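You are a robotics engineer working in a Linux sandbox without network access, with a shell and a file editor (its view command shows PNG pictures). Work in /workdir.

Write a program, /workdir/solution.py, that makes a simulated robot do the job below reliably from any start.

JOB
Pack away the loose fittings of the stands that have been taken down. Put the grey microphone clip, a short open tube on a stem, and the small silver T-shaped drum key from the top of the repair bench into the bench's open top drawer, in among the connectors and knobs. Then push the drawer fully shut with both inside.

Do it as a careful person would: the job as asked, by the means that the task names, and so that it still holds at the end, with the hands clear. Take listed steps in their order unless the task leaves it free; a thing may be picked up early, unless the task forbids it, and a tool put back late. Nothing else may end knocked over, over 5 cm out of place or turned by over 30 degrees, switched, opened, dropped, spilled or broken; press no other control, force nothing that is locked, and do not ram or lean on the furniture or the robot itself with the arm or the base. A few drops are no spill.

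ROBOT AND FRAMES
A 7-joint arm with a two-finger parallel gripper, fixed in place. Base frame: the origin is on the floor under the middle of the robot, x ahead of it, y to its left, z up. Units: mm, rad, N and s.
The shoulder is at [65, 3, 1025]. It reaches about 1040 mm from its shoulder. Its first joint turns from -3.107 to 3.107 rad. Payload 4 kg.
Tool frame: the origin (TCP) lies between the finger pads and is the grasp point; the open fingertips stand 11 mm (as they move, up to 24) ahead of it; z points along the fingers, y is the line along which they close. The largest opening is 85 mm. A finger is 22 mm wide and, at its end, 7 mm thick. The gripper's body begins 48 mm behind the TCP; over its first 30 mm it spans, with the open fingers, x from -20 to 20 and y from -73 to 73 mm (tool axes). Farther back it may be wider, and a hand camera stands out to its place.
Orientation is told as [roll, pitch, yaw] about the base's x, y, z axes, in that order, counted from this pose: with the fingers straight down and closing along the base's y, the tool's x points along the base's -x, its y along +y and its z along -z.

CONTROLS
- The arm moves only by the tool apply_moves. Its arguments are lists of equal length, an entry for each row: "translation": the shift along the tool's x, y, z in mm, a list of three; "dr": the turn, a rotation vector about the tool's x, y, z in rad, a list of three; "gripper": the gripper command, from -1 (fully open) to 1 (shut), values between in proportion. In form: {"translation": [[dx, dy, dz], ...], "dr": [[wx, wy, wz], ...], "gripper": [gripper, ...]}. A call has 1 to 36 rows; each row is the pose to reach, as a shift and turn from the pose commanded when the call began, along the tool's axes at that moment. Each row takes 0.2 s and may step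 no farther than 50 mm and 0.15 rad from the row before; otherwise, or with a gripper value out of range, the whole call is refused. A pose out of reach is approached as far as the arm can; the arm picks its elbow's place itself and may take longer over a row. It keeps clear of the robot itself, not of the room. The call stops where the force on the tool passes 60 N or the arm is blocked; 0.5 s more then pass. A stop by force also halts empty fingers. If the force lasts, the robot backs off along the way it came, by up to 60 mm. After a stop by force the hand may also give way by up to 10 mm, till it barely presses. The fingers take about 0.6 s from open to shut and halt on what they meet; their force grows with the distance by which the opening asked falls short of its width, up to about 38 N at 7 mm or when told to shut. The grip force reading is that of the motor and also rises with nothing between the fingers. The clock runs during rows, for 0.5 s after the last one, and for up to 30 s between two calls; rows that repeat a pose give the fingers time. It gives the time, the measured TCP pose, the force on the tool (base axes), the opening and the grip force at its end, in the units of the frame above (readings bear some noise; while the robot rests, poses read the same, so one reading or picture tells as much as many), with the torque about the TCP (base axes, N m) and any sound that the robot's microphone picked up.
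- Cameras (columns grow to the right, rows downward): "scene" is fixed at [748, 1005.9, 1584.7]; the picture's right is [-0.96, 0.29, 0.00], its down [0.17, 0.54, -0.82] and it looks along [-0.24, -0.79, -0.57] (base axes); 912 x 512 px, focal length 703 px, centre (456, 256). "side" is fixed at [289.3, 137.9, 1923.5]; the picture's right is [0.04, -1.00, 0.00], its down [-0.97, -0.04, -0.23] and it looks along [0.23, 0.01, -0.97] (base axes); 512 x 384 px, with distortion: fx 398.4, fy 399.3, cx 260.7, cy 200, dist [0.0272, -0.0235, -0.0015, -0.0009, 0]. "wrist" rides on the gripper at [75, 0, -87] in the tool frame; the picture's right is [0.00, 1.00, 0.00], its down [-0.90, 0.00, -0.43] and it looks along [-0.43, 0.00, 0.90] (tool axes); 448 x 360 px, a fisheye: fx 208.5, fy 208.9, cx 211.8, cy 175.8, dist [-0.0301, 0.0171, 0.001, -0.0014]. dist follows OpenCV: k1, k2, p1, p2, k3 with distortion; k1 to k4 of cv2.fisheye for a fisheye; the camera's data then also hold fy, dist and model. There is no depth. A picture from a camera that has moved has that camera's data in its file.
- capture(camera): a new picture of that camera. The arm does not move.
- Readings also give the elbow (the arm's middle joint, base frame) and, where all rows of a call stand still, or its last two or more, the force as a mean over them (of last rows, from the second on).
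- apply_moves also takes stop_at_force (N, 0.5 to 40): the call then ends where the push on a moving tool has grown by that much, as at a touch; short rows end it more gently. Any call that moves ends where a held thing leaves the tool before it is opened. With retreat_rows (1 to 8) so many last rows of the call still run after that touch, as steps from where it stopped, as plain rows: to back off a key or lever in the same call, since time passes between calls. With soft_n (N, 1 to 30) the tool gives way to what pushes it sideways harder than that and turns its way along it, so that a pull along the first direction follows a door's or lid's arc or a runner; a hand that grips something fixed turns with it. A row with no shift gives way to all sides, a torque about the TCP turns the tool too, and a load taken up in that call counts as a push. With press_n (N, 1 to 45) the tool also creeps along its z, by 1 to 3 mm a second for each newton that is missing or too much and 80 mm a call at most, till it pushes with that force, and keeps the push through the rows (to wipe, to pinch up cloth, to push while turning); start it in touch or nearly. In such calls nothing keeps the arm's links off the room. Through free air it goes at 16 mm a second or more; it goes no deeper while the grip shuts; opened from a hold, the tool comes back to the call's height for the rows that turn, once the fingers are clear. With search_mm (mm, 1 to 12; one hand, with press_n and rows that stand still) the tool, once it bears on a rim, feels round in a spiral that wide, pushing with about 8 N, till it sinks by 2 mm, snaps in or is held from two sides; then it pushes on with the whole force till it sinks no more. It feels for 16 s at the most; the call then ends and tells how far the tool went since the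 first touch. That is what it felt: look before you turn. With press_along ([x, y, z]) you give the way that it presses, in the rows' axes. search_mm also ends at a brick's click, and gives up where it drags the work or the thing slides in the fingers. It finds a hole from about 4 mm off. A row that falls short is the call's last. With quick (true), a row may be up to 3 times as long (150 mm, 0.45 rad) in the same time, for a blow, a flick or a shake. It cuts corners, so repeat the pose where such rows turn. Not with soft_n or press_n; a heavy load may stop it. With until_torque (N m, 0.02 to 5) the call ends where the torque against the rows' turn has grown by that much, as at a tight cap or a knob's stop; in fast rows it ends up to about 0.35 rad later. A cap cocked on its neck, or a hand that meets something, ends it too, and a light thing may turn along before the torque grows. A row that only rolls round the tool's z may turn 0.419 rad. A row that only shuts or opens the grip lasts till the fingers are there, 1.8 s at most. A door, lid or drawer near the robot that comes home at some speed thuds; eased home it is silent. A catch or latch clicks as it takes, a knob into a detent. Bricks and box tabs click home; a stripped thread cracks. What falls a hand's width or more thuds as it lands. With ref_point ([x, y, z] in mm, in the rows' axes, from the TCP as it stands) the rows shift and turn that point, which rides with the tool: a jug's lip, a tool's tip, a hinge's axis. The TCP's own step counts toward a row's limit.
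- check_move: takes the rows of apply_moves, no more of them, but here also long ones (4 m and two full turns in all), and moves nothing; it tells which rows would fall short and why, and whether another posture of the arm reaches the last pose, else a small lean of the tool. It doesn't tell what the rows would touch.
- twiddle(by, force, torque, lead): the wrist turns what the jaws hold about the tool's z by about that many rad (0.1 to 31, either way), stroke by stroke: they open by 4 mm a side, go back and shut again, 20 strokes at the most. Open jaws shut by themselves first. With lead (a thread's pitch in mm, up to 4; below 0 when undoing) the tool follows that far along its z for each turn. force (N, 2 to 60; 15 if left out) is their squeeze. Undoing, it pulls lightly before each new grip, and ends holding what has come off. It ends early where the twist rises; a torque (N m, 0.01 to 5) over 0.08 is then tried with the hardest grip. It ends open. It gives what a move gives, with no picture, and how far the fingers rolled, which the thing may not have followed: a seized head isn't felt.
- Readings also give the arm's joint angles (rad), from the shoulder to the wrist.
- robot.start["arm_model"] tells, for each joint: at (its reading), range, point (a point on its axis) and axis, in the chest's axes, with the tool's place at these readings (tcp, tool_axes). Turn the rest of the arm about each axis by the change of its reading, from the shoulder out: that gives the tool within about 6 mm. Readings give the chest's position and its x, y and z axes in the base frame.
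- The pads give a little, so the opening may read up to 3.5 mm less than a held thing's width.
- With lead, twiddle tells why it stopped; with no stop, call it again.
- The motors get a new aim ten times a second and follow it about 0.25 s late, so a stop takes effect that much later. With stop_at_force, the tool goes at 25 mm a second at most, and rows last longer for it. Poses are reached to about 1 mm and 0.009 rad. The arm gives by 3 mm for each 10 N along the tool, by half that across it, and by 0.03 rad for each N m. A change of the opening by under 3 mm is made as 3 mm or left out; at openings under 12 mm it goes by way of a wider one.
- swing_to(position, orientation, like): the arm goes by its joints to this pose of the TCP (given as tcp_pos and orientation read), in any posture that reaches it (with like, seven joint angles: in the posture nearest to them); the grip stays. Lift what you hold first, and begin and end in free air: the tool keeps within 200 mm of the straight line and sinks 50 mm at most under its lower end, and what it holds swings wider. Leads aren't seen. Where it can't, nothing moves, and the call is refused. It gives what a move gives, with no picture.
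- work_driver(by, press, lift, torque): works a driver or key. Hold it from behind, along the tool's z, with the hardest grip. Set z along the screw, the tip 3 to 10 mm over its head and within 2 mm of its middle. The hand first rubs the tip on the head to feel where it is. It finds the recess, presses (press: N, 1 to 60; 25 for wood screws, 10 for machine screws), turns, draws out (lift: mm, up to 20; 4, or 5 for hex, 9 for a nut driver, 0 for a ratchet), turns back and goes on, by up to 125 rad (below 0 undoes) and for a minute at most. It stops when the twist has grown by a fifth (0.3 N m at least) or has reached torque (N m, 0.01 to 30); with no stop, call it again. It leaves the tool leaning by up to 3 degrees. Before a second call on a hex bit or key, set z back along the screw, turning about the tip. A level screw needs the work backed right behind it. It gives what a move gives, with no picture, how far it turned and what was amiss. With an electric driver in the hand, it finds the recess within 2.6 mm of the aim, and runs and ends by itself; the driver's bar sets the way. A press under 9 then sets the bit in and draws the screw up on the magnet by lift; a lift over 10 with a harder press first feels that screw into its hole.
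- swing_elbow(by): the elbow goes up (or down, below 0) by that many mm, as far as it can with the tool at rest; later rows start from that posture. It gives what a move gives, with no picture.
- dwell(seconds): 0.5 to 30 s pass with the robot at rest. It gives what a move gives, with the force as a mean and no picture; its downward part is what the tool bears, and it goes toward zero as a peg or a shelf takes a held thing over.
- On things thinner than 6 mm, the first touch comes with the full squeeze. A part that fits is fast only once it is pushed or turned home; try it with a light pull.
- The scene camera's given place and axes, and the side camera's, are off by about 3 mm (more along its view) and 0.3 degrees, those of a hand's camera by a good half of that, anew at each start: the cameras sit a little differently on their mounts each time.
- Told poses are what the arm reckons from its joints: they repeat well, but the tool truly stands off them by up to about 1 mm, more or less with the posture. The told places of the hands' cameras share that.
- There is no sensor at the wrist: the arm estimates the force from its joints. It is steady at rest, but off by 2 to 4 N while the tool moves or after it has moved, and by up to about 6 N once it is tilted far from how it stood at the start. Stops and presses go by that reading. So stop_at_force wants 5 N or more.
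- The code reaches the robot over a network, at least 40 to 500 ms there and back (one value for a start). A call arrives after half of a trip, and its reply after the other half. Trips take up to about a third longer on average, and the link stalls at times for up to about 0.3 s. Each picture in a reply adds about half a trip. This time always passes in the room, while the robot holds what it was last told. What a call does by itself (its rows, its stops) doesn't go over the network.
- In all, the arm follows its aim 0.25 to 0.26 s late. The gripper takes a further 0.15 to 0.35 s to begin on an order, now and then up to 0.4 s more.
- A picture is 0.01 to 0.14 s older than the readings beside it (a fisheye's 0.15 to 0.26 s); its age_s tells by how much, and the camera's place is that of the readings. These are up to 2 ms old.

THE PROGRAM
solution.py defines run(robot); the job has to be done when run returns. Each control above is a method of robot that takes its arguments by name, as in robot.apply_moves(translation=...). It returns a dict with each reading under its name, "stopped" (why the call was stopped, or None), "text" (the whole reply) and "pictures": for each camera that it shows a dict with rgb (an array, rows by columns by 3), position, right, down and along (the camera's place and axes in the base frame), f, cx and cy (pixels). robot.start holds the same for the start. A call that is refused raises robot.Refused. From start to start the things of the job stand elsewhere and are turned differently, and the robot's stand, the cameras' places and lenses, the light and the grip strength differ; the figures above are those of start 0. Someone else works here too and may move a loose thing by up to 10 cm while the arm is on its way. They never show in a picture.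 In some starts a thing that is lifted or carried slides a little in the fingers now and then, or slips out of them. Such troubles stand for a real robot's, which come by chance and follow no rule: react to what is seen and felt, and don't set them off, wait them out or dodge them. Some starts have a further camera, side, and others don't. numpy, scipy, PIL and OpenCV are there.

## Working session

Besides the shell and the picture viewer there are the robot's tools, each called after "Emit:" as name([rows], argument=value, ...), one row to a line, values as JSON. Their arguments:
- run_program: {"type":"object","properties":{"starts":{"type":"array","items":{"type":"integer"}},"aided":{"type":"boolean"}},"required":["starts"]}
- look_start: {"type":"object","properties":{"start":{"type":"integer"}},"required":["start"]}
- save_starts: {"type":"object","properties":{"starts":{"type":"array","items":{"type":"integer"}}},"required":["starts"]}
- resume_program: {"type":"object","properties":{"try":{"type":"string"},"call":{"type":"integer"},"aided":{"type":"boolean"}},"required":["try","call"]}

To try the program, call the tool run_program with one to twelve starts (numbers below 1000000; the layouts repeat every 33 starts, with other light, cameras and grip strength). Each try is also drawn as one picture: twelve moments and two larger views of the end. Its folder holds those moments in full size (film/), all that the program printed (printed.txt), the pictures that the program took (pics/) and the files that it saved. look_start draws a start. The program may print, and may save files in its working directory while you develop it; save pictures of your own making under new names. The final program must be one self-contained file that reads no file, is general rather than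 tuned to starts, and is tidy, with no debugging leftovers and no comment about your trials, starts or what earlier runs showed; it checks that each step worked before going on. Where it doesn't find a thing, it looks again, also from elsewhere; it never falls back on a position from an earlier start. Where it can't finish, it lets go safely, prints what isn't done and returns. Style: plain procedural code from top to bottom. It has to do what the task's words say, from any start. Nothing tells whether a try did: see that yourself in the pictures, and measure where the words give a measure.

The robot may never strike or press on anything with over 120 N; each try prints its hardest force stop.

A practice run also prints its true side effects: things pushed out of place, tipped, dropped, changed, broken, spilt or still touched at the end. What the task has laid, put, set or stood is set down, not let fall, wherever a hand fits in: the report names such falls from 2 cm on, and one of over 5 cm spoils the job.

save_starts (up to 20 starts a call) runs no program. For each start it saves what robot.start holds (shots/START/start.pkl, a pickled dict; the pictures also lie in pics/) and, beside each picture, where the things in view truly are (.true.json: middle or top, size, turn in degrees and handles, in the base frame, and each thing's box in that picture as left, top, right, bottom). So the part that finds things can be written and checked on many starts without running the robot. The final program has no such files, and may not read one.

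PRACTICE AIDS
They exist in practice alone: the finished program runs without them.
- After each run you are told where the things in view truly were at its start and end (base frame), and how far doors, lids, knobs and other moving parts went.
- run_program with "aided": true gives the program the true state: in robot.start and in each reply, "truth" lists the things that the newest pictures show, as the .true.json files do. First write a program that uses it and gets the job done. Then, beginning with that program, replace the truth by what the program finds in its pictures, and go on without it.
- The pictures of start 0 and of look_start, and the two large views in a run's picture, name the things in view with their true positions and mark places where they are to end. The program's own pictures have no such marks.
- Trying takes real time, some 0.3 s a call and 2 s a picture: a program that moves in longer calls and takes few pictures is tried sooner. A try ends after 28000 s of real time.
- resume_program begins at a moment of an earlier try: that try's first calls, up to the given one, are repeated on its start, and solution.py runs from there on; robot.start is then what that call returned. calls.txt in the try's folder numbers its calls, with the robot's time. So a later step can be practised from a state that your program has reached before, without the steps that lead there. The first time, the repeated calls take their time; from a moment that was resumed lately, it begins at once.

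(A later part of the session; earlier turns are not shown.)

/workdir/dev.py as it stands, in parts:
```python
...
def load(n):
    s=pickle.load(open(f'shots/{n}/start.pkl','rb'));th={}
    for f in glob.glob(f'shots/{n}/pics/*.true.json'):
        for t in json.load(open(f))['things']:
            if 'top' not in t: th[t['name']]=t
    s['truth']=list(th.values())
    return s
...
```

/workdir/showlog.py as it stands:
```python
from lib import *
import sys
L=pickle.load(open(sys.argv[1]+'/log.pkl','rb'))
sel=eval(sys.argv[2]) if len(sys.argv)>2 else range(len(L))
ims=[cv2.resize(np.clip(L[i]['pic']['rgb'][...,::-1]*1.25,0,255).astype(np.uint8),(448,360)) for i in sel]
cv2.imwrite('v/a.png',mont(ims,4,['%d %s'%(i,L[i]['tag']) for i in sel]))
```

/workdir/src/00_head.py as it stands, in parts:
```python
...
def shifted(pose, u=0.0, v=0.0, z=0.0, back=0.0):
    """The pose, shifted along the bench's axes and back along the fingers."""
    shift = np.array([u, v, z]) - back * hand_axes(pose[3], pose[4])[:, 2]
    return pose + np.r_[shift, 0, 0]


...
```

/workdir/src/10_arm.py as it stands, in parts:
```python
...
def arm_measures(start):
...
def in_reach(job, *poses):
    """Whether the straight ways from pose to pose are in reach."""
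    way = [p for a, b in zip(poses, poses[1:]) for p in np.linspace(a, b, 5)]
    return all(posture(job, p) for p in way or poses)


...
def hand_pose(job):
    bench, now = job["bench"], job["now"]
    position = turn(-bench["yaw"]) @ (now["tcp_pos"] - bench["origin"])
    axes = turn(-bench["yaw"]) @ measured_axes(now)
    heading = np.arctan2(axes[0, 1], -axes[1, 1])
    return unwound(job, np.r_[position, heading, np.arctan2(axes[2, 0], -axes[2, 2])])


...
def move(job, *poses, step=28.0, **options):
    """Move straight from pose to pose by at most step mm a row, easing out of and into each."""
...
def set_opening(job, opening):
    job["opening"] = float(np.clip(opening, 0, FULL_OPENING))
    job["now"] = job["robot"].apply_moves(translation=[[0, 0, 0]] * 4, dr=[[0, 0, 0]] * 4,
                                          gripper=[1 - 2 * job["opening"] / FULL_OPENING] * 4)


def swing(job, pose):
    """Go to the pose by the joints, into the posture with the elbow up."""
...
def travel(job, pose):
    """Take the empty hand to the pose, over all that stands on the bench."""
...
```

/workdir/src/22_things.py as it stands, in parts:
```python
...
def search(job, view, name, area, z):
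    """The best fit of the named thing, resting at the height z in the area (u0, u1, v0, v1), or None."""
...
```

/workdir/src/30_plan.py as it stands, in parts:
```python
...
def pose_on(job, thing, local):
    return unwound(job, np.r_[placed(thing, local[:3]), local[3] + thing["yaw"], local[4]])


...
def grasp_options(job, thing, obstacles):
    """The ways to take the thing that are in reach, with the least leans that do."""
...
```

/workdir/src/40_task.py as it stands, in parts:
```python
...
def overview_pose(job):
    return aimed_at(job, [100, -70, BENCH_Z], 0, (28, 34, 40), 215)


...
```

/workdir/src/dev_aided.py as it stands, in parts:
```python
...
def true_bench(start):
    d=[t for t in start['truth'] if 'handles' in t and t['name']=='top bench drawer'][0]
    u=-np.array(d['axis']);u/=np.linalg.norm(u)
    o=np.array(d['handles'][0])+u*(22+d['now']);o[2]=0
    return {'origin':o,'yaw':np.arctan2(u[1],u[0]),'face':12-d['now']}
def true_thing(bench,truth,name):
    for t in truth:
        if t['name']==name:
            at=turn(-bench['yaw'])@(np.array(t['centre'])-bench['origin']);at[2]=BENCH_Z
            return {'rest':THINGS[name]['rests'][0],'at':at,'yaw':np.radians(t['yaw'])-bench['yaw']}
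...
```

```bash
cd /workdir; for s in 3305 3318 3319; do echo == $s; awk '/pack microphone clip/{f=1} f' runs/011_start$s/out.txt | grep -v -E 'room_to_keep|choose_place|find_on_bench' | sed -E "s/\('clip'[^)]*\), //; s/the commanded pose.*//" | cut -c1-200 | awk '/pack drum key/{exit} 1' | head -42; done
```

```text
== 3305
 pack microphone clip -> True (9.2s)
    #39 t111 [-172.9 -138.8 1010.6] [ 0 20] F [-0.6, -1.7, -0.6] w 85.2 
    #40 t113 [ -1.2 -69.7 1088.9] [ 0 28] F [0.5, -1.9, 0.5] w 85.2 
    pic 9 [(' key', '[199. -14. 905.]', -159, 0)]
   search drum key -> {rest key lying, at [201. -12.5 900. ], yaw 3.51, score 0.55} (1.1s)
    #43 t118 [170.5 -24.7 995.4] [21 25] F [1.2, -1.2, 0.1] w 85.2 
    pic 10 [(' key', '[199. -14. 905.]', -159, 0)]
   search drum key -> {rest key lying, at [200. -14. 900.], yaw 3.54, score 0.44} (0.1s)
  take_aim drum key -> {width 10, opening 34, score 8.51, goal {rest key lying, at [-86. -25. 724.], yaw 3.14}, room 3.00, thing {rest key lying, at [200. -14. 900.], yaw 3.54, score 0.44}} (0.8s)
    #46 t122 [187.7 -19.2 955.1] [23 25] F [-1.2, -1.5, -1.2] w 34.5 
    #47 t123 [197. -15.5 930.2] [23 25] F [0.2, -0.8, -2.3] w 34.5 
    #48 t125 [198.8 -13.8 927.2] [23 25] F [0.6, -0.5, -1.6] w 34.5 
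    #49 t127 [198.6 -13.9 927.9] [23 25] F [0.7, 0.1, -1.6] w 9.6 
    #50 t128 [199.2 -14.4 969.5] [23 25] F [0.5, -3.3, -1.3] w 0.0 stopped in row 4: the held thing left the tool; 
  pick_up -> False (0.0s)
    #51 t130 [199.1 -14.5 969.4] [23 25] F [0.6, -3.4, -1.2] w 8.1 
    #52 t132 [ 198.9 -14.2 1009.1] [23 25] F [-2.8, -1.3, -2.2] w 8.1 
  let_go -> None (0.0s)
    #53 t135 [ -0.7 -69.7 1090.3] [ 0 28] F [-0.1, -1.5, -2.1] w 8.1 
    #54 t137 [ -1.5 -70.1 1089.9] [ 0 28] F [-2.0, -0.7, -1.2] w 85.2 
    pic 11 [(' key', '[218. -11. 905.]', -169, 7)]
   search drum key -> {rest key lying, at [220.  -9.5 900. ], yaw 3.32, score 0.52} (1.3s)
    #57 t142 [167.8 -18. 992.3] [10 25] F [0.6, -0.5, 0.5] w 85.2 
    pic 12 [(' key', '[218. -11. 905.]', -169, 7)]
   search drum key -> {rest key lying, at [219.5 -10.5 900. ], yaw 3.35, score 0.51} (0.1s)
  take_aim drum key -> {width 42, opening 66, score 8.01, goal {rest key lying, at [-102. -41. 724.], yaw 1.57}, room 3.00, thing {rest key lying, at [219.5 -10.5 900. ], yaw 3.35, score 0.51}} (1.0s)
    #60 t145 [186.6 -17.3 952.3] [12 25] F [0.0, -1.7, 0.3] w 66.3 
    #61 t147 [197.3 -15.5 929.5] [12 25] F [1.1, 0.7, -1.1] w 66.3 
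    #62 t149 [198.2 -14.9 924.9] [12 25] F [0.1, -0.2, -0.4] w 66.3 
    #63 t151 [198.1 -14.8 925.4] [12 25] F [0.5, -0.1, -0.3] w 42.3 
    #64 t152 [199. -14.9 967.2] [12 25] F [-0.5, -2.5, -1.4] w 42.3 
  pick_up -> True (0.0s)
    pic 13 [(' key', '[219. -11. 947.]', -169, 7)]
    #67 t159 [-101.6 -19.7 783.8] [-90  25] F [0.2, -2.9, -0.6] w 42.0 
    pic 14 [(' key', '[-102. -40. 763.]', 89, 5)]
    #70 t162 [-102.4 -19.5 757.5] [-90  25] F [0.3, -1.6, -0.5] w 42.0 
    #71 t165 [-101.8 -19.6 748.6] [-90  25] F [-1.5, -1.4, 5.0] w 42.0 
   lower -> -0.82 (0.0s)
  put_in_drawer -> True (0.1s)
    #72 t168 [-101.8 -19.6 748.8] [-90  25] F [-0.5, -1.0, 0.5] w 48.9 
    #73 t169 [-101.8 -20.  786.5] [-90  25] F [0.9, -0.4, 0.8] w 48.9 
    #74 t172 [-102.6 -20.6 1010.2] [-90  25] F [0.1, -2.3, 0.6] w 48.9 
== 3318
 pack microphone clip -> True (8.0s)
    #39 t109 [-170.6 -108.3 1010.2] [ 0 20] F [-0.5, -0.9, 1.2] w 85.1 
    #40 t111 [  0.  -70.3 1089.9] [ 0 28] F [-0.5, -0.8, 1.7] w 85.1 
    pic 9 [(' key', '[199. -33. 905.]', 8, 0)]
   search drum key -> {rest key lying, at [195.5 -32.5 900. ], yaw 0.12, score 0.44} (1.2s)
    #43 t117 [175.2 -35.5 999.9] [ 7 10] F [-0.6, -1.8, 1.3] w 85.1 
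    pic 10 [(' key', '[199. -33. 905.]', 8, 0)]
   search drum key -> {rest key lying, at [196. -33.5 900. ], yaw 0.10, score 0.36} (0.1s)
  take_aim drum key -> {width 10, opening 34, score 10.37, goal {rest key lying, at [-108. -27. 724.], yaw 5.76}, room 3.61, thing {rest key lying, at [196. -33.5 900. ], yaw 0.10, score 0.36}} (1.0s)
    #46 t120 [183.9 -34.8 955.4] [ 6 10] F [0.5, -0.9, 1.2] w 34.3 
    #47 t122 [188.7 -34. 930.7] [ 6 10] F [-1.1, -1.2, 2.2] w 34.3 
    #48 t123 [189.7 -34.5 927.1] [ 6 10] F [-0.9, -1.5, 2.0] w 34.3 
    #49 t125 [189.8 -34.5 927. ] [ 6 10] F [-0.9, -1.6, 2.1] w 9.6 
    #50 t126 [189.1 -33.8 968.6] [ 6 10] F [0.5, -0.6, 1.0] w 0.0 stopped in row 4: the held thing left the tool; 
  pick_up -> False (0.0s)
    #51 t128 [189.1 -33.8 968.5] [ 6 10] F [0.6, -0.6, 1.0] w 7.9 
    #52 t130 [ 189.5 -34.2 1009.4] [ 6 10] F [-1.4, -0.3, 1.8] w 7.9 
  let_go -> None (0.0s)
    #53 t134 [ -0.9 -70.1 1089.9] [ 0 28] F [0.1, -0.9, 0.7] w 7.9 
    #54 t135 [ -1.4 -69.6 1089.7] [ 0 28] F [0.5, -0.1, 1.9] w 85.1 
    pic 11 [(' key', '[177. -36. 905.]', 5, 7)]
   search drum key -> {rest key lying, at [174. -36. 900.], yaw 0.07, score 0.48} (1.2s)
    #57 t141 [ 154.6 -37.9 1000.4] [ 4 10] F [0.0, 0.1, 2.4] w 85.1 
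    pic 12 [(' key', '[177. -36. 905.]', 5, 7)]
   search drum key -> {rest key lying, at [174. -36.5 900. ], yaw 0.10, score 0.35} (0.1s)
  take_aim drum key -> {width 10, opening 34, score 10.41, goal {rest key lying, at [-108. -27. 724.], yaw 5.76}, room 3.61, thing {rest key lying, at [174. -36.5 900. ], yaw 0.10, score 0.35}} (0.9s)
    #60 t144 [162.3 -38.2 955.5] [ 6 10] F [0.0, 0.5, 1.8] w 34.3 
    #61 t145 [166.1 -36.3 930.7] [ 6 10] F [-1.9, -1.9, 2.3] w 34.3 
    #62 t147 [167.2 -37.9 926.2] [ 6 10] F [-1.2, -0.7, 1.9] w 34.3 
    #63 t149 [167.2 -37.9 926.4] [ 6 10] F [-1.2, -0.7, 2.1] w 9.6 
    #64 t150 [167.5 -36.5 969.1] [ 6 10] F [-0.5, -0.7, 0.9] w 9.6 
  pick_up -> True (0.0s)
    pic 13 [(' key', '[177. -36. 947.]', 6, 3)]
    #67 t156 [-113.6 -22.9 784.3] [-30  10] F [-0.7, -0.4, 1.6] w 9.6 
    pic 14 [(' key', '[-105. -27. 762.]', -30, 4)]
    #70 t159 [-113.7 -23.3 758.6] [-30  10] F [-0.5, 0.2, 1.6] w 9.6 
    #71 t162 [-113.6 -23.  750.9] [-30  10] F [-1.5, 0.7, 3.2] w 9.6 stopped in row 11: the force on the tool changed by as much as was asked; 
   lower -> 0.36 (0.0s)
  put_in_drawer -> True (0.0s)
    #72 t164 [-114.5 -22.7 751.1] [-30  10] F [-1.2, 0.5, 2.3] w 16.8 
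    #73 t166 [-114.6 -22.9 790.9] [-30  10] F [-0.8, 0.9, 0.5] w 16.8 
    #74 t168 [-114.7 -24. 1010.1] [-30  10] F [-0.8, -1.8, 1.0] w 16.8 
== 3319
 pack microphone clip -> True (7.7s)
    #39 t106 [-214.7 -108.4 1010.4] [ 0 20] F [-0.5, -0.9, -0.5] w 84.8 
    #40 t108 [ -0.8 -69.9 1089.6] [ 0 28] F [-0.1, -0.8, 0.9] w 84.8 
    pic 9 [(' key', '[194. -47. 905.]', -144, 0)]
   search drum key -> {rest key lying, at [194.5 -48.5 900. ], yaw 3.74, score 0.48} (1.7s)
    #43 t115 [158.1 -72.9 996.1] [34 18] F [-0.5, 1.1, 1.3] w 84.8 
    pic 10 [(' key', '[194. -47. 905.]', -144, 0)]
   search drum key -> {rest key lying, at [195. -48.5 900. ], yaw 3.77, score 0.60} (0.1s)
  take_aim drum key -> {width 42, opening 52, score 7.46, goal {rest key lying, at [-100. -47. 724.], yaw 1.57}, room 4.00, thing {rest key lying, at [195. -48.5 900. ], yaw 3.77, score 0.60}} (1.0s)
    #46 t118 [171.1 -66.1 953.2] [36 18] F [-1.9, 0.8, 1.3] w 52.1 
    #47 t120 [176.9 -61.4 929.7] [36 18] F [0.5, 1.7, 1.2] w 52.1 
    #48 t121 [178.4 -60.4 924.6] [36 18] F [-0.4, -0.8, 2.0] w 52.1 
    #49 t123 [179. -60.9 926.2] [36 18] F [-0.2, -1.2, 3.9] w 0.0 
  pick_up -> False (0.0s)
    #50 t125 [178.7 -60.8 926.5] [36 18] F [-0.6, -1.0, 3.0] w 7.6 
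    #51 t127 [178.6 -60.4 964.9] [36 18] F [0.4, -0.2, -0.3] w 8.1 
    #52 t128 [ 166.5 -69.4 1010.6] [36 18] F [0.5, -0.4, 1.1] w 8.1 
  let_go -> None (0.0s)
    #53 t130 [ -0.6 -69.7 1090.1] [ 0 28] F [-0.2, 0.1, 0.7] w 85.1 
    pic 11 [(' key', '[280. -57. 905.]', -152, 7)]
   search drum key -> {rest key lying, at [279.5 -59.5 900. ], yaw 3.60, score 0.34} (1.2s)
    #56 t136 [224.9 -86.6 990.8] [26 31] F [-1.9, 0.0, 0.6] w 85.1 
    pic 12 [(' key', '[280. -57. 905.]', -152, 7)]
   search drum key -> {rest key lying, at [282. -59.5 900. ], yaw 3.61, score 0.52} (0.1s)
  take_aim drum key -> {width 42, opening 66, score 5.99, goal {rest key lying, at [-100. -45. 724.], yaw 1.57}, room 2.86, thing {rest key lying, at [282. -59.5 900. ], yaw 3.61, score 0.52}} (1.0s)
    #59 t139 [248.1 -76.7 950.4] [27 31] F [0.3, 0.7, 0.8] w 66.1 
    #60 t141 [260.1 -70.5 929.3] [27 31] F [-0.1, 0.8, 1.7] w 66.1 
    #61 t142 [261.8 -70.2 925.3] [27 31] F [-0.1, 1.3, 0.4] w 66.1 
    #62 t144 [261.7 -70.1 925.3] [27 31] F [-0.4, 0.3, 1.6] w 42.3 
    #63 t146 [261. -69. 967.7] [27 31] F [-2.7, -0.5, -1.5] w 42.3 
  pick_up -> True (0.0s)
    pic 13 [(' key', '[279. -58. 938.]', -151, 28)]
    #66 t149 [ 70.9 -45.3 966.4] [-35  31] F [-0.5, 0.3, 1.1] w 0.0 stopped in row 10: the held thing left the tool; 
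  put_in_drawer -> False (0.0s)
    #67 t151 [ 70.8 -45.2 966.2] [-35  31] F [0.4, -0.3, 1.8] w 8.1 
    #68 t153 [ 71.1 -45.5 1005.7] [-35  31] F [0.5, -0.2, -0.2] w 8.1 
  let_go -> None (0.0s)
    #69 t155 [ -1.3 -69.1 1090.3] [ 0 28] F [-0.1, 0.8, 0.8] w 84.8 
    pic 14 [(' key', '[106. -49. 905.]', 180, 7)]
   search drum key -> {rest key lying, at [107.5 -50.5 900. ], yaw 3.14, score 0.57} (1.1s)
    #72 t162 [106.9 -85.1 993. ] [90 25] F [0.0, -0.9, 1.6] w 84.8 
    pic 15 [(' key', '[106. -49. 905.]', 180, 7)]
```

```bash
cd /workdir; cat > summ2.py <<'E'
import sys,re,glob
for r in sorted(sum([glob.glob(a) for a in sys.argv[1:]],[])):
    L=open(r+'/out.txt').read().split('\n');out=[];name='clip';last=None
    for i,l in enumerate(L):
        m=re.search(r'take_aim (microphone clip|drum key) -> \{width (\d+)',l)
        if m: name=m.group(1)[-4:];out.append('\n    %s w%s'%(name,m.group(2)));act=True
        m=re.search(r'#\d+ t(\d+) \[(.*?)\] \[(.*?)\] F \[(.*?)\] w ([\d.]+)(.*)',l)
        if m:
            last=([float(x) for x in m.group(2).split()],m.group(3).split(),float(m.group(5)))
            if 'left the tool' in l: out.append('LOST %s at %s'%(re.search(r'row \d+',l).group(0),last[0]))
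        if 'pick_up ->' in l: out.append('lean %s pick %s w%.1f'%(last[1][1],l.split()[2],last[2]))
        m=re.search(r"\('%s', '\[(.*?)\]', (-?\d+), (\d+)\)"%name,l)
        if m and last and last[2]<48 and last[2]>9 and out: out.append('dz %.1f tilt %s;'%(float(m.group(1).split()[2])-last[0][2],m.group(3)))
        if 'lower ->' in l: out.append('lower '+l.split()[2])
    print(r,' '.join(out))
E
python3 summ2.py 'runs/011*'
```

```text
runs/011_start3302 
    clip w32 lean 0 pick True w32.0 dz -20.6 tilt 1; dz -19.1 tilt 0; lower 0.27 
     key w46 lean 0 pick True w46.0 dz -18.3 tilt 3; dz -17.6 tilt 3; lower 0.73
runs/011_start3305 
    clip w32 lean 10 pick True w32.4 dz -22.6 tilt 1; dz -26.6 tilt 1; lower 5.81 
     key w10 LOST row 4 at [199.2, -14.4, 969.5] lean 25 pick False w0.0 
     key w42 lean 25 pick True w42.3 dz -20.2 tilt 7; dz -20.8 tilt 5; lower -0.82
runs/011_start3307 
    clip w32 lean 18 pick False w0.0 
    clip w32 lean 37 pick True w32.3 dz -22.8 tilt 0; dz -21.0 tilt 0; lower 0.49 
     key w10 lean 0 pick True w9.6 dz -20.2 tilt 1; dz -19.3 tilt 2; lower -0.70
runs/011_start3308 
    clip w32 lean 25 pick True w32.4 dz -21.8 tilt 1; dz -21.9 tilt 0; lower 0.12 
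     key w42 lean 0 pick True w42.1 dz -17.7 tilt 1; dz -16.4 tilt 1; lower -0.27
runs/011_start3309 
    clip w32 lean 0 pick True w32.5 dz -20.7 tilt 0; dz -19.9 tilt 1; lower 0.57 
     key w46 lean 0 pick True w46.1 dz -18.8 tilt 2; dz -17.7 tilt 1; lower 0.93
runs/011_start3312 
    clip w32 lean 10 pick True w32.4 dz -21.8 tilt 1; dz -20.8 tilt 1; lower 0.31 
     key w10 lean 31 pick True w9.6 dz -22.5 tilt 1; dz -22.0 tilt 1; lower 0.34
runs/011_start3313 
    clip w32 lean 0 pick True w32.0 dz -20.3 tilt 0; dz -22.9 tilt 1; lower 4.07
runs/011_start3314 
    clip w32 lean 0 pick True w32.4 dz -20.6 tilt 1; dz -20.4 tilt 0; lower 0.17
runs/011_start3316 
    clip w32 lean 0 pick True w32.0 dz -19.9 tilt 0; dz -20.0 tilt 0; lower 0.57 
     key w42 lean 31 pick True w42.0 dz -19.6 tilt 1; dz -19.3 tilt 1; lower -0.04
runs/011_start3317 
    clip w32 lean 10 pick True w32.4 dz -26.5 tilt 1; dz -25.2 tilt 1; lower 4.61 
     key w46 lean 0 pick True w46.0 dz -17.8 tilt 4; dz -17.1 tilt 4; lower 0.33
runs/011_start3318 
    clip w32 lean 0 pick True w32.0 dz -19.2 tilt 0; dz -19.4 tilt 0; lower -0.63 
     key w10 LOST row 4 at [189.1, -33.8, 968.6] lean 10 pick False w0.0 
     key w10 lean 10 pick True w9.6 dz -22.1 tilt 3; dz -22.3 tilt 4; lower 0.36
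runs/011_start3319 
    clip w32 lean 0 pick True w32.5 dz -20.4 tilt 0; dz -25.0 tilt 1; lower 5.37 
     key w42 lean 18 pick False w0.0 
     key w42 lean 31 pick True w42.3 dz -29.7 tilt 28; LOST row 10 at [70.9, -45.3, 966.4] 
     key w46 lean 25 pick True w45.9 dz -19.7 tilt 6; dz -19.0 tilt 7; lower -0.58
```

```bash
cd /workdir; python3 showlog.py runs/011_start3319 '[7,8,10,11,12,13,14,16]'; cp v/a.png v/b.png; python3 showlog.py runs/011_start3313 '[7,8,9,10]'
```

```text
(no output)
```

View /workdir/v/b.png

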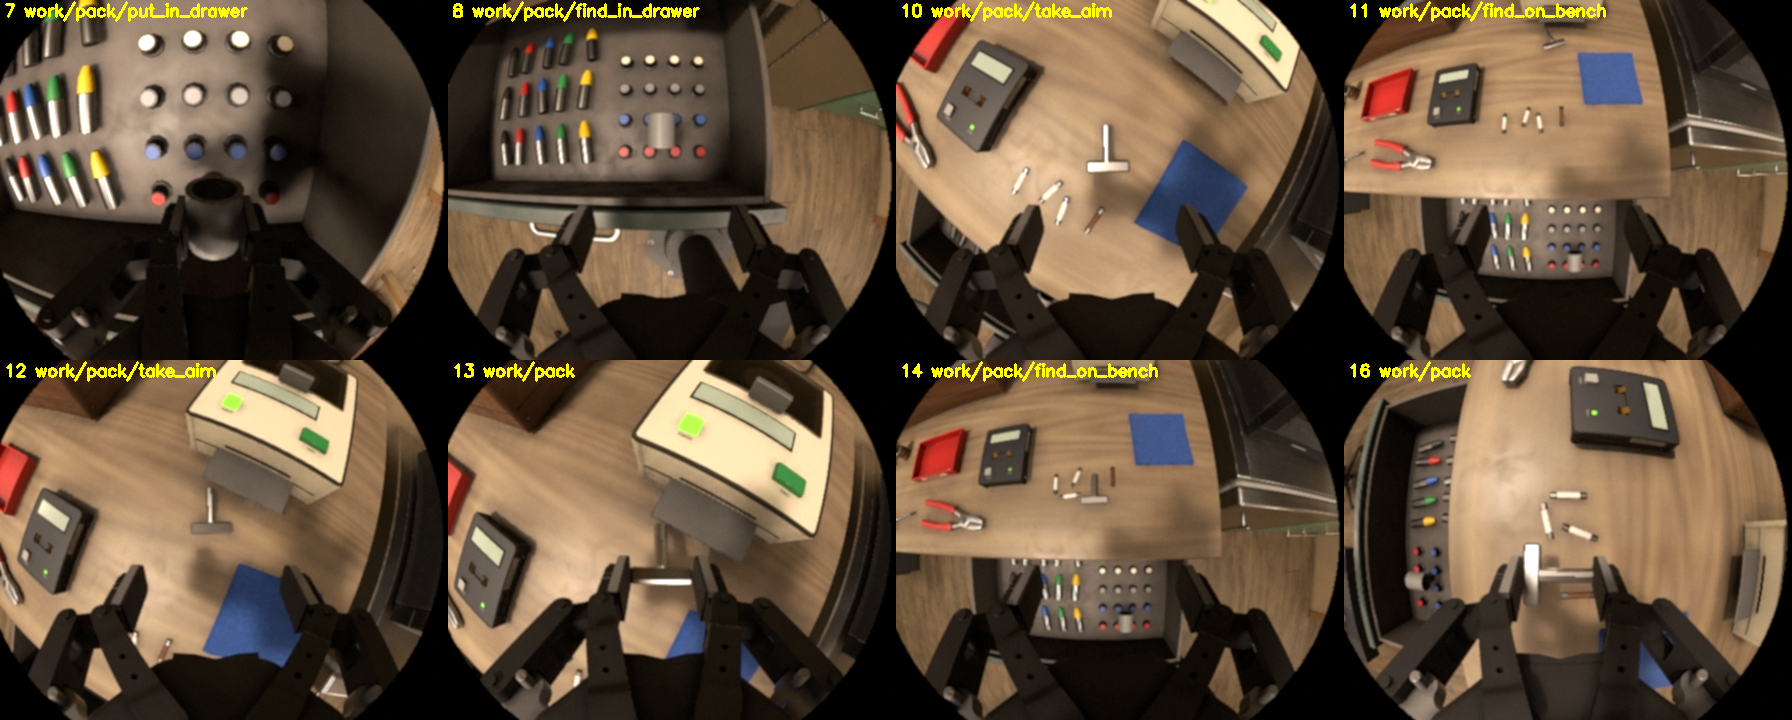

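View /workdir/v/a.png

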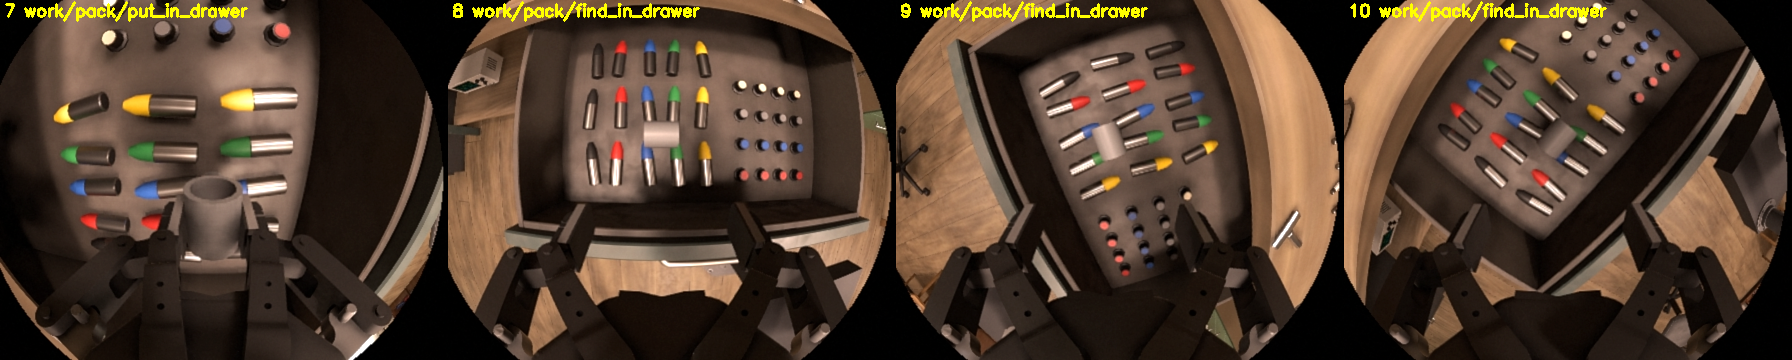

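```bash
cd /workdir; cat src/dev_aided.py; cat lint.py; python3 - <<'E'
import pickle
L=pickle.load(open('runs/011_start3319/log.pkl','rb'))
for t in L[13]['truth']:
    if t['name'] in('drum key','microphone clip','ceramic fuse','fuse checker','bench rag','pliers','label printer'): print({k:v for k,v in t.items() if k not in('box',)})
print(L[13]['now']['text']); print(L[13]['now'].keys())
E
```

```text
import pickle, time
LOG=[]
def true_bench(start):
    d=[t for t in start['truth'] if 'handles' in t and t['name']=='top bench drawer'][0]
    u=-np.array(d['axis']);u/=np.linalg.norm(u)
    o=np.array(d['handles'][0])+u*(22+d['now']);o[2]=0
    return {'origin':o,'yaw':np.arctan2(u[1],u[0]),'face':12-d['now']}
def true_thing(bench,truth,name):
    for t in truth:
        if t['name']==name:
            at=turn(-bench['yaw'])@(np.array(t['centre'])-bench['origin']);at[2]=BENCH_Z
            return {'rest':THINGS[name]['rests'][0],'at':at,'yaw':np.radians(t['yaw'])-bench['yaw']}
def true_contents():
    m=blank_map()
    for u in(-170,-125,-80,-35):
        for v in(-165,-130,-95,-60): cv2.circle(m,(v+500,u+500),11,1,-1)
    for u in(-154,-74,6):
        for v in(-1,39,78,118,160):
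            m|=map_box(u-30,u+8,v-10,v+10)|map_hull(np.array([[u+8,v-9],[u+8,v+9],[u+31,v-4],[u+31,v+4]]))
    return m
import ast,builtins,sys
src=open(sys.argv[1] if len(sys.argv)>1 else 'solution.py').read();t=ast.parse(src)
top=set(dir(builtins))
for n in t.body:
    if isinstance(n,ast.FunctionDef): top.add(n.name)
    elif isinstance(n,(ast.Import,ast.ImportFrom)): top|={(a.asname or a.name).split('.')[0] for a in n.names}
    else: top|={x.id for x in ast.walk(n) if isinstance(x,ast.Name) and isinstance(x.ctx,ast.Store)}
used=set()
for n in t.body:
    loc={x.id for x in ast.walk(n) if isinstance(x,ast.Name) and isinstance(x.ctx,ast.Store)}|{x.arg for x in ast.walk(n) if isinstance(x,ast.arg)}|{x.name for x in ast.walk(n) if isinstance(x,(ast.FunctionDef,ast.ExceptHandler))}
    for x in ast.walk(n):
        if isinstance(x,ast.Name) and isinstance(x.ctx,ast.Load):
            used.add(x.id)
            if x.id not in top|loc: print('UNDEFINED',x.id,'line',x.lineno)
print('unused:',sorted(top-set(dir(builtins))-used-{'run'}))
print('long lines:',[i+1 for i,l in enumerate(src.split('\n')) if len(l)>115][:10],'lines',src.count('\n'))
{'name': 'microphone clip', 'centre': [474.0, 169.0, 755.0], 'size': [32.0, 40.0, 62.0], 'yaw': 90.0, 'tilt': 0, 'foot_top_z': [724.0, 785.0]}
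{'name': 'drum key', 'centre': [899.0, 220.0, 938.0], 'size': [46.0, 42.0, 10.0], 'yaw': -151.0, 'tilt': 28, 'foot_top_z': [921.0, 955.0]}
{'name': 'bench rag', 'centre': [819.0, 119.0, 902.0], 'corners': [[866.0, 174.0, 902.0], [766.0, 166.0, 902.0], [773.0, 67.0, 901.0], [873.0, 75.0, 909.0]], 'top_z': 909.0, 'own_corners': [[773.0, 67.0, 901.0], [777.0, 65.0, 902.0], [778.0, 68.0, 903.0], [774.0, 69.0, 905.0]], 'lies_open': 0.27}
{'name': 'ceramic fuse', 'centre': [746.0, 202.0, 903.0], 'size': [6.0, 6.0, 32.0], 'yaw': -89.0, 'tilt': 90, 'foot_top_z': [899.0, 907.0]}
{'name': 'ceramic fuse', 'centre': [745.0, 255.0, 903.0], 'size': [6.0, 6.0, 32.0], 'yaw': 76.0, 'tilt': 90, 'foot_top_z': [899.0, 907.0]}
{'name': 'label printer', 'centre': [1023.0, 200.0, 935.0], 'size': [140.0, 205.0, 70.0], 'yaw': -90.0, 'tilt': 0, 'foot_top_z': [900.0, 970.0]}
{'name': 'ceramic fuse', 'centre': [735.0, 234.0, 903.0], 'size': [6.0, 6.0, 32.0], 'yaw': -79.0, 'tilt': 90, 'foot_top_z': [899.0, 907.0]}
{'name': 'ceramic fuse', 'centre': [736.0, 289.0, 903.0], 'size': [6.0, 6.0, 32.0], 'yaw': 90.0, 'tilt': 90, 'foot_top_z': [899.0, 907.0]}
{'name': 'fuse checker', 'centre': [790.0, 380.0, 914.0], 'size': [80.0, 100.0, 27.0], 'yaw': -90.0, 'tilt': 0, 'foot_top_z': [900.0, 927.0]}
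t: 146.7
tcp_pos: [881.1, 209.2, 967.7]
orientation: [-0.002, 0.538, -2.665]
contact_force: [-2.8, -0.6, -1.2]
mean force: [-3.03, -0.6, -1.21]
wrist_torque: [0.0, 0.15, 0.09]
width: 42.3
grasp_force: 35.2
joint angles: [0.159, 1.145, -0.255, 0.335, 0.101, 1.15, 0.257]
elbow: [439.1, 54.9, 1200.2]
chest position: [-0.2, -0.1, 1024.9]
chest axes: [[1.0, 0.0, 0.0001], [0.0, 1.0, 0.0], [-0.0001, 0.0, 1.0]]
dict_keys(['stopped', 'text', 't', 'tcp_pos', 'orientation', 'contact_force', 'mean force', 'wrist_torque', 'width', 'grasp_force', 'joint angles', 'elbow', 'chest position', 'chest axes'])
```

```bash
cd /workdir; cat > src/dev_grip.py <<'E'

def run(robot):
    out=open('out.txt','w')
    def pr(*a): print(*a,file=out,flush=True)
    job={"robot":robot,"now":robot.start,"arm":arm_measures(robot.start),"opening":85.0,"mount":np.zeros(6),"packed":{}}
    job['bench']=b=true_bench(robot.start)
    known={}
    def truth():
        r=robot.capture(camera='wrist')
        for t in r['truth']: known[t['name']]=t
        return true_thing(b,list(known.values()),'drum key')
    def state():
        truth();t=known['drum key'];return 'dz%.0f/t%d'%(t['centre'][2]-job['now']['tcp_pos'][2],t['tilt'])
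    swing(job,overview_pose(job));truth()
    clip=true_thing(b,list(known.values()),'microphone clip')
    v=max((-190,-70,50),key=lambda v:np.linalg.norm(clip['at'][:2]-[45,v]))
    for k,w in enumerate([None,46,42,10,46,42,10,46]):
        key=truth()
        for _ in range(2):
            opts=[o for o in grasp_options(job,key,[]) if o['width']==w] or grasp_options(job,key,[])
            o=min(opts,key=lambda o:o['local'][4]+0.01*abs(pose_on(job,key,o['local'])[3]))
            job['opening']=70
            travel(job,shifted(pose_on(job,key,o['local']),back=50)) if k==0 or abs(pose_on(job,key,o['local'])[3]-hand_pose(job)[3])>3 else move(job,shifted(pose_on(job,key,o['local']),back=50))
            k2=truth()
            if np.linalg.norm(k2['at']-key['at'])<3: break
            key=k2
        g=pose_on(job,key,o['local']);job['opening']=o['width']+20
        move(job,shifted(g,back=4),step=12);move(job,g,step=2,stop_at_force=9);set_opening(job,0)
        line=['w%d lean%d'%(o['width'],np.degrees(g[4])),'%.1f'%job['now']['width'],state()]
        goal=dict(key,at=np.array([45.,v,900]),yaw=key['yaw'] if k else key['yaw']+0.0)
        g2=pose_on(job,goal,o['local'])
        if not in_reach(job,g2): g2=g
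        for p,st in ((shifted(g,z=30),15),(shifted(g2,z=30),28),(shifted(g2,z=30,v=50),14),(shifted(g2,z=30,v=-30),14),(shifted(g2,z=30),14)):
            if job['now']['width']<5: line.append('LOST');break
            move(job,p,step=st);line.append(state())
        else:
            if job['now']['width']<5: line.append('LOST')
            elif move(job,shifted(g2,z=12),step=5,stop_at_force=7): move(job,shifted(g2,z=-2),step=2,stop_at_force=6)
        set_opening(job,o['width']+15);move(job,shifted(hand_pose(job),z=45))
        pr('t%.0f'%job['now']['t'],*line)
E
cat src/00_head.py src/10_arm.py src/20_see.py src/22_things.py src/30_plan.py src/40_task.py src/dev_aided.py src/dev_grip.py > solution.py
```

```text
(no output)
```

Emit:
run_program(starts=[3305,3313,3317,3318,3319], aided=true)

```text
start 3305: the program ran to its end; ended at 190 s after 164 calls; force stops 0; side effects: none; picture: runs/012_start3305/film.png
truly, at the start (base frame, mm): microphone clip middle [708.0, 159.0, 931.0], turned 45.0 degrees; top bench drawer top [650.0, 280.0, 724.0], turned -90.0 degrees; drum key middle [821.0, 262.0, 905.0], turned -159.0 degrees; top bench drawer middle [583.0, 280.0, 758.0], slid to 250.0 (shut 0.0, open 400.0)
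truly, at the end (base frame, mm): microphone clip middle [708.0, 159.0, 931.0], turned 45.0 degrees; top bench drawer top [650.0, 280.0, 724.0], turned -90.0 degrees; drum key middle [665.0, 331.0, 905.0], turned -169.0 degrees; top bench drawer middle [583.0, 280.0, 758.0], slid to 250.0 (shut 0.0, open 400.0); ceramic fuse middle [736.0, 289.0, 903.0], turned 90.0 degrees; fuse checker power button middle [758.0, 400.0, 927.0], slid to -0.0 (shut 0.0, open 2.0); ceramic fuse middle [745.0, 255.0, 903.0], turned 76.0 degrees; ceramic fuse middle [735.0, 234.0, 903.0], turned -79.0 degrees; fuse checker middle [790.0, 380.0, 914.0], turned -90.0 degrees; ceramic fuse middle [746.0, 202.0, 903.0], turned -89.0 degrees; pliers middle [682.0, 500.0, 908.0], turned -100.0 degrees; cable connector middle [626.0, 322.0, 733.0], turned -5.0 degrees; cable connector middle [626.0, 357.0, 733.0], turned 1.0 degrees; cable connector middle [626.0, 278.0, 733.0], turned 7.0 degrees; cable connector middle [626.0, 403.0, 733.0], turned -4.0 degrees; cable connector middle [626.0, 437.0, 733.0], turned 4.0 degrees
truly, parts that move: top bench drawer slides from 0 (shut) to 400 (open) mm: 250 at the start, 250 to 250 on the way, 250 at the end; fuse checker power button slides from 0 (shut) to 2 (open) mm: -0 at the start, -0 to -0 on the way, -0 at the end; label printer power button slides from 0 (shut) to 2 (open) mm: -0 at the start, -0 to -0 on the way, -0 at the end; label printer print button slides from 0 (shut) to 2 (open) mm: -0 at the start, -0 to -0 on the way, -0 at the end; label printer lid turns from 0 (shut) to 100 (open) degrees: -0 at the start, -0 to -0 on the way, -0 at the end; valve tester power switch turns from 0 (shut) to 24 (open) degrees: -0 at the start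, -0 to -0 on the way, -0 at the end

start 3313: the program ran to its end; ended at 204 s after 154 calls; force stops 0; side effects: none; picture: runs/012_start3313/film.png
truly, at the start (base frame, mm): microphone clip middle [692.0, 142.0, 931.0], turned -24.0 degrees; top bench drawer top [600.0, 330.0, 724.0], turned -90.0 degrees; drum key middle [595.0, 264.0, 905.0], turned 127.0 degrees; top bench drawer middle [533.0, 330.0, 758.0], slid to 250.0 (shut 0.0, open 400.0)
truly, at the end (base frame, mm): microphone clip middle [692.0, 142.0, 931.0], turned -24.0 degrees; top bench drawer top [600.0, 330.0, 724.0], turned -90.0 degrees; drum key middle [616.0, 379.0, 905.0], turned 130.0 degrees; top bench drawer middle [533.0, 330.0, 758.0], slid to 250.0 (shut 0.0, open 400.0); ceramic fuse middle [686.0, 339.0, 903.0], turned 90.0 degrees; fuse checker power button middle [708.0, 450.0, 927.0], slid to -0.0 (shut 0.0, open 2.0); ceramic fuse middle [695.0, 305.0, 903.0], turned 76.0 degrees; ceramic fuse middle [685.0, 284.0, 903.0], turned -79.0 degrees; fuse checker middle [740.0, 430.0, 914.0], turned -90.0 degrees; ceramic fuse middle [696.0, 252.0, 903.0], turned -89.0 degrees; pliers middle [632.0, 550.0, 908.0], turned -100.0 degrees; cable connector middle [576.0, 372.0, 733.0], turned -5.0 degrees; cable connector middle [576.0, 407.0, 733.0], turned 1.0 degrees; cable connector middle [576.0, 328.0, 733.0], turned 7.0 degrees; cable connector middle [576.0, 453.0, 733.0], turned -4.0 degrees; cable connector middle [576.0, 487.0, 733.0], turned 4.0 degrees
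truly, parts that move: top bench drawer slides from 0 (shut) to 400 (open) mm: 250 at the start, 250 to 250 on the way, 250 at the end; fuse checker power button slides from 0 (shut) to 2 (open) mm: -0 at the start, -0 to -0 on the way, -0 at the end

start 3317: the program ran to its end; ended at 161 s after 144 calls; force stops 0; side effects: none; picture: runs/012_start3317/film.png
truly, at the start (base frame, mm): microphone clip middle [732.0, 131.0, 931.0], turned -106.0 degrees; top bench drawer top [650.0, 330.0, 724.0], turned -90.0 degrees; drum key middle [643.0, 311.0, 905.0], turned -16.0 degrees; top bench drawer middle [583.0, 330.0, 758.0], slid to 250.0 (shut 0.0, open 400.0)
truly, at the end (base frame, mm): microphone clip middle [732.0, 131.0, 931.0], turned -106.0 degrees; top bench drawer top [650.0, 330.0, 724.0], turned -90.0 degrees; drum key middle [665.0, 378.0, 905.0], turned -16.0 degrees; top bench drawer middle [583.0, 330.0, 758.0], slid to 250.0 (shut 0.0, open 400.0); ceramic fuse middle [736.0, 339.0, 903.0], turned 90.0 degrees; fuse checker power button middle [758.0, 450.0, 927.0], slid to -0.0 (shut 0.0, open 2.0); ceramic fuse middle [745.0, 305.0, 903.0], turned 76.0 degrees; ceramic fuse middle [735.0, 284.0, 903.0], turned -79.0 degrees; fuse checker middle [790.0, 430.0, 914.0], turned -90.0 degrees; ceramic fuse middle [746.0, 252.0, 903.0], turned -89.0 degrees; pliers middle [682.0, 550.0, 908.0], turned -100.0 degrees; cable connector middle [626.0, 372.0, 733.0], turned -5.0 degrees; cable connector middle [626.0, 407.0, 733.0], turned 1.0 degrees; cable connector middle [626.0, 328.0, 733.0], turned 7.0 degrees; bench rag middle [819.0, 169.0, 902.0], its own corners [[773.0, 117.0, 901.0], [777.0, 115.0, 902.0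], [778.0, 118.0, 903.0], [774.0, 119.0, 905.0]], 27% lying open; cable connector middle [626.0, 453.0, 733.0], turned -4.0 degrees
truly, parts that move: top bench drawer slides from 0 (shut) to 400 (open) mm: 250 at the start, 250 to 250 on the way, 250 at the end; fuse checker power button slides from 0 (shut) to 2 (open) mm: -0 at the start, -0 to -0 on the way, -0 at the end

start 3318: the program ran to its end; ended at 193 s after 173 calls; force stops 0; side effects: none; picture: runs/012_start3318/film.png
truly, at the start (base frame, mm): microphone clip middle [588.0, 323.0, 931.0], turned 161.0 degrees; top bench drawer top [600.0, 230.0, 724.0], turned -90.0 degrees; drum key middle [767.0, 195.0, 905.0], turned 8.0 degrees; top bench drawer middle [533.0, 230.0, 758.0], slid to 250.0 (shut 0.0, open 400.0); spare knob middle [445.0, 65.0, 732.0], turned -175.0 degrees; spare knob middle [400.0, 65.0, 732.0], turned 125.0 degrees
truly, at the end (base frame, mm): microphone clip middle [588.0, 323.0, 931.0], turned 161.0 degrees; top bench drawer top [600.0, 230.0, 724.0], turned -90.0 degrees; drum key middle [616.0, 40.0, 905.0], turned 0.0 degrees; top bench drawer middle [533.0, 230.0, 758.0], slid to 250.0 (shut 0.0, open 400.0); ceramic fuse middle [696.0, 152.0, 903.0], turned -89.0 degrees; bench rag middle [769.0, 69.0, 902.0], its own corners [[723.0, 17.0, 901.0], [727.0, 15.0, 902.0], [728.0, 18.0, 903.0], [724.0, 19.0, 905.0]], 27% lying open; ceramic fuse middle [685.0, 184.0, 903.0], turned -79.0 degrees; ceramic fuse middle [695.0, 205.0, 903.0], turned 76.0 degrees; ceramic fuse middle [686.0, 239.0, 903.0], turned 90.0 degrees; spare knob middle [535.0, 65.0, 732.0], turned 32.0 degrees; spare knob middle [535.0, 100.0, 732.0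], turned 166.0 degrees; spare knob middle [535.0, 135.0, 732.0], turned -133.0 degrees; spare knob middle [490.0, 65.0, 732.0], turned 97.0 degrees; spare knob middle [490.0, 100.0, 732.0], turned 179.0 degrees; spare knob middle [535.0, 170.0, 732.0], turned -153.0 degrees; spare knob middle [490.0, 135.0, 732.0], turned 1.0 degrees
truly, parts that move: top bench drawer slides from 0 (shut) to 400 (open) mm: 250 at the start, 250 to 250 on the way, 250 at the end; fuse checker power button slides from 0 (shut) to 2 (open) mm: -0 at the start, -0 to -0 on the way, -0 at the end; label printer power button slides from 0 (shut) to 2 (open) mm: -0 at the start, -0 to -0 on the way, -0 at the end; label printer print button slides from 0 (shut) to 2 (open) mm: -0 at the start, -0 to -0 on the way, -0 at the end; label printer lid turns from 0 (shut) to 100 (open) degrees: -0 at the start, -0 to -0 on the way, -0 at the end; valve tester power switch turns from 0 (shut) to 24 (open) degrees: -0 at the start, -0 to -0 on the way, -0 at the end

start 3319: the program ran to its end; ended at 176 s after 152 calls; force stops 0; side effects: none; picture: runs/012_start3319/film.png
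truly, at the start (base frame, mm): microphone clip middle [661.0, 248.0, 931.0], turned 122.0 degrees; top bench drawer top [650.0, 280.0, 724.0], turned -90.0 degrees; drum key middle [814.0, 231.0, 905.0], turned -144.0 degrees; top bench drawer middle [583.0, 280.0, 758.0], slid to 250.0 (shut 0.0, open 400.0); spare knob middle [450.0, 115.0, 732.0], turned 125.0 degrees; spare knob middle [450.0, 150.0, 732.0], turned -113.0 degrees
truly, at the end (base frame, mm): microphone clip middle [661.0, 248.0, 931.0], turned 122.0 degrees; top bench drawer top [650.0, 280.0, 724.0], turned -90.0 degrees; drum key middle [665.0, 90.0, 905.0], turned -141.0 degrees; top bench drawer middle [583.0, 280.0, 758.0], slid to 250.0 (shut 0.0, open 400.0); ceramic fuse middle [746.0, 202.0, 903.0], turned -89.0 degrees; bench rag middle [819.0, 119.0, 902.0], its own corners [[773.0, 67.0, 901.0], [777.0, 65.0, 902.0], [778.0, 68.0, 903.0], [774.0, 69.0, 905.0]], 27% lying open; ceramic fuse middle [735.0, 234.0, 903.0], turned -79.0 degrees; ceramic fuse middle [745.0, 255.0, 903.0], turned 76.0 degrees; ceramic fuse middle [736.0, 289.0, 903.0], turned 90.0 degrees; spare knob middle [585.0, 115.0, 732.0], turned 32.0 degrees; spare knob middle [585.0, 150.0, 732.0], turned 166.0 degrees; spare knob middle [585.0, 185.0, 732.0], turned -133.0 degrees; spare knob middle [540.0, 115.0, 732.0], turned 97.0 degrees; spare knob middle [540.0, 150.0, 732.0], turned 179.0 degrees; spare knob middle [585.0, 220.0, 732.0], turned -153.0 degrees; spare knob middle [540.0, 185.0, 732.0], turned 1.0 degrees
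truly, parts that move: top bench drawer slides from 0 (shut) to 400 (open) mm: 250 at the start, 250 to 250 on the way, 250 at the end; fuse checker power button slides from 0 (shut) to 2 (open) mm: -0 at the start, -0 to -0 on the way, -0 at the end; label printer power button slides from 0 (shut) to 2 (open) mm: -0 at the start, -0 to -0 on the way, -0 at the end; label printer print button slides from 0 (shut) to 2 (open) mm: -0 at the start, -0 to -0 on the way, -0 at the end; label printer lid turns from 0 (shut) to 100 (open) degrees: -0 at the start, -0 to -0 on the way, -0 at the end
```

```bash
cd /workdir; for r in runs/012*; do echo $r; cat $r/out.txt; done
```

```text
runs/012_start3305
t34 w10 lean25 9.6 dz-23/t1 dz-23/t1 dz-23/t0 dz-22/t1 dz-22/t1 dz-23/t0
t57 w10 lean10 9.6 dz-22/t6 dz-22/t6 dz-22/t6 dz-20/t19 dz-20/t19 dz-20/t19
t79 w42 lean10 42.3 dz-19/t7 dz-20/t7 dz-19/t7 dz-19/t7 dz-19/t7 dz-19/t7
t94 w10 lean10 9.6 dz-22/t3 dz-22/t4 dz-22/t3 dz-51/t7 LOST
t118 w46 lean25 45.9 dz-20/t6 dz-20/t6 dz-20/t6 dz-20/t7 dz-20/t7 dz-20/t6
t143 w42 lean10 42.3 dz-20/t7 dz-20/t7 dz-20/t7 dz-19/t4 dz-19/t4 dz-19/t4
t166 w10 lean10 9.6 dz-21/t4 dz-20/t4 dz-21/t4 dz-22/t4 dz-21/t4 dz-21/t4
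t190 w46 lean18 45.9 dz-21/t7 dz-22/t7 dz-21/t6 dz-21/t6 dz-21/t6 dz-21/t7
runs/012_start3313
t41 w46 lean0 46.0 dz-18/t0 dz-22/t1 dz-21/t1 dz-22/t1 dz-21/t2 dz-21/t1
t67 w46 lean10 46.4 dz-19/t6 dz-19/t6 dz-19/t6 dz-19/t6 dz-19/t6 dz-19/t6
t94 w46 lean10 46.0 dz-20/t6 dz-20/t6 dz-20/t6 dz-20/t6 dz-20/t6 dz-20/t6
t109 w46 lean10 46.4 dz-19/t6 dz-49/t7 dz-49/t7 LOST
t135 w46 lean10 46.0 dz-19/t6 dz-19/t6 dz-19/t6 dz-19/t6 dz-18/t6 dz-19/t6
t162 w46 lean10 46.4 dz-19/t6 dz-19/t6 dz-18/t6 dz-18/t6 dz-21/t6 dz-21/t6
t178 w46 lean10 46.0 dz-19/t6 dz-50/t7 dz-48/t7 LOST
t204 w46 lean10 46.0 dz-19/t6 dz-19/t6 dz-19/t6 dz-19/t6 dz-18/t6 dz-18/t6
runs/012_start3317
t29 w10 lean0 9.6 dz-21/t1 dz-20/t1 dz-21/t1 dz-21/t1 dz-21/t1 dz-21/t1
t52 w46 lean0 46.0 dz-18/t6 dz-18/t7 dz-17/t6 dz-17/t6 dz-17/t7 dz-18/t6
t75 w42 lean10 42.4 dz-19/t7 dz-19/t7 dz-20/t7 dz-20/t7 dz-20/t7 dz-19/t7
t87 w10 lean18 9.6 dz-22/t1 dz-52/t7 LOST
t101 w46 lean10 46.0 dz-20/t7 dz-48/t7 dz-48/t7 LOST
t125 w42 lean18 42.4 dz-20/t7 dz-21/t7 dz-20/t7 dz-20/t7 dz-21/t7 dz-20/t7
t146 w10 lean18 9.6 dz-22/t2 dz-22/t1 dz-23/t2 dz-22/t2 dz-23/t2 dz-22/t1
t160 w46 lean10 46.0 dz-20/t5 dz-49/t7 dz-48/t7 LOST
runs/012_start3318
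t35 w10 lean25 9.6 dz-23/t6 dz-23/t6 dz-24/t3 dz-24/t3 dz-24/t3 dz-25/t3
t58 w46 lean0 45.9 dz-18/t7 dz-18/t6 dz-18/t7 dz-19/t7 dz-18/t7 dz-18/t7
t81 w42 lean0 42.2 dz-18/t6 dz-18/t6 dz-18/t6 dz-18/t6 dz-18/t6 dz-18/t6
t102 w10 lean0 9.6 dz-20/t5 dz-20/t6 dz-21/t5 dz-20/t5 dz-20/t5 dz-20/t6
t125 w46 lean0 45.9 dz-18/t7 dz-18/t7 dz-18/t6 dz-18/t7 dz-21/t7 dz-20/t7
t149 w42 lean0 42.2 dz-18/t7 dz-18/t7 dz-18/t7 dz-18/t7 dz-18/t7 dz-18/t7
t170 w10 lean0 9.6 dz-20/t5 dz-20/t5 dz-21/t5 dz-20/t5 dz-20/t5 dz-20/t4
t193 w46 lean0 45.9 dz-18/t7 dz-18/t7 dz-18/t6 dz-18/t7 dz-17/t7 dz-18/t7
runs/012_start3319
t34 w42 lean18 42.0 dz-21/t0 dz-21/t1 dz-22/t3 dz-22/t3 dz-22/t3 dz-23/t2
t58 w46 lean0 45.9 dz-18/t7 dz-18/t7 dz-18/t7 dz-18/t7 dz-18/t7 dz-18/t6
t82 w42 lean0 42.3 dz-19/t6 dz-19/t6 dz-19/t6 dz-18/t3 dz-18/t4 dz-18/t3
t93 w10 lean0 9.5 dz-21/t2 dz-50/t7 LOST
t107 w46 lean0 45.9 dz-18/t7 dz-48/t7 dz-47/t7 LOST
t131 w42 lean0 42.0 dz-19/t7 dz-17/t6 dz-17/t5 dz-18/t6 dz-18/t5 dz-17/t6
t152 w10 lean0 9.5 dz-20/t6 dz-20/t7 dz-21/t8 dz-21/t8 dz-20/t8 dz-21/t8
t176 w46 lean0 45.9 dz-17/t7 dz-18/t7 dz-17/t7 dz-17/t7 dz-17/t7 dz-17/t7
```

```bash
cd /workdir; python3 - <<'E'
s=open('src/dev_grip.py').read()
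s=s.replace("v=max((-190,-70,50),key=lambda v:np.linalg.norm(clip['at'][:2]-[45,v]))","v=-190 if np.linalg.norm(clip['at'][:2]-[35,-170])>110 else -60")
s=s.replace("[None,46,42,10,46,42,10,46]","[None]+[42,46,42,10]*6")
s=s.replace("goal=dict(key,at=np.array([45.,v,900]),yaw=key['yaw'] if k else key['yaw']+0.0)","goal=dict(key,at=np.array([35.,v+(k%2)*40,900]),yaw=key['yaw'])")
s=s.replace("((shifted(g,z=30),15),(shifted(g2,z=30),28),(shifted(g2,z=30,v=50),14),(shifted(g2,z=30,v=-30),14),(shifted(g2,z=30),14))","((shifted(g,z=30),15),(shifted(g2,z=30),4 if k else 28),(shifted(g2,z=20),1))")
s=s.replace("move(job,p,step=st);line.append(state())","t0=job['now']['t'];move(job,p,step=st);line.append(state()+(' [%.1fs]'%(job['now']['t']-t0) if job['now']['stopped'] else ''))")
s=s.replace("'%.1f'%job['now']['width'],state()]","'%.1f'%job['now']['width']]")
open('src/dev_grip.py','w').write(s)
E
cat src/00_head.py src/10_arm.py src/20_see.py src/22_things.py src/30_plan.py src/40_task.py src/dev_aided.py src/dev_grip.py > solution.py
```

```text
(no output)
```

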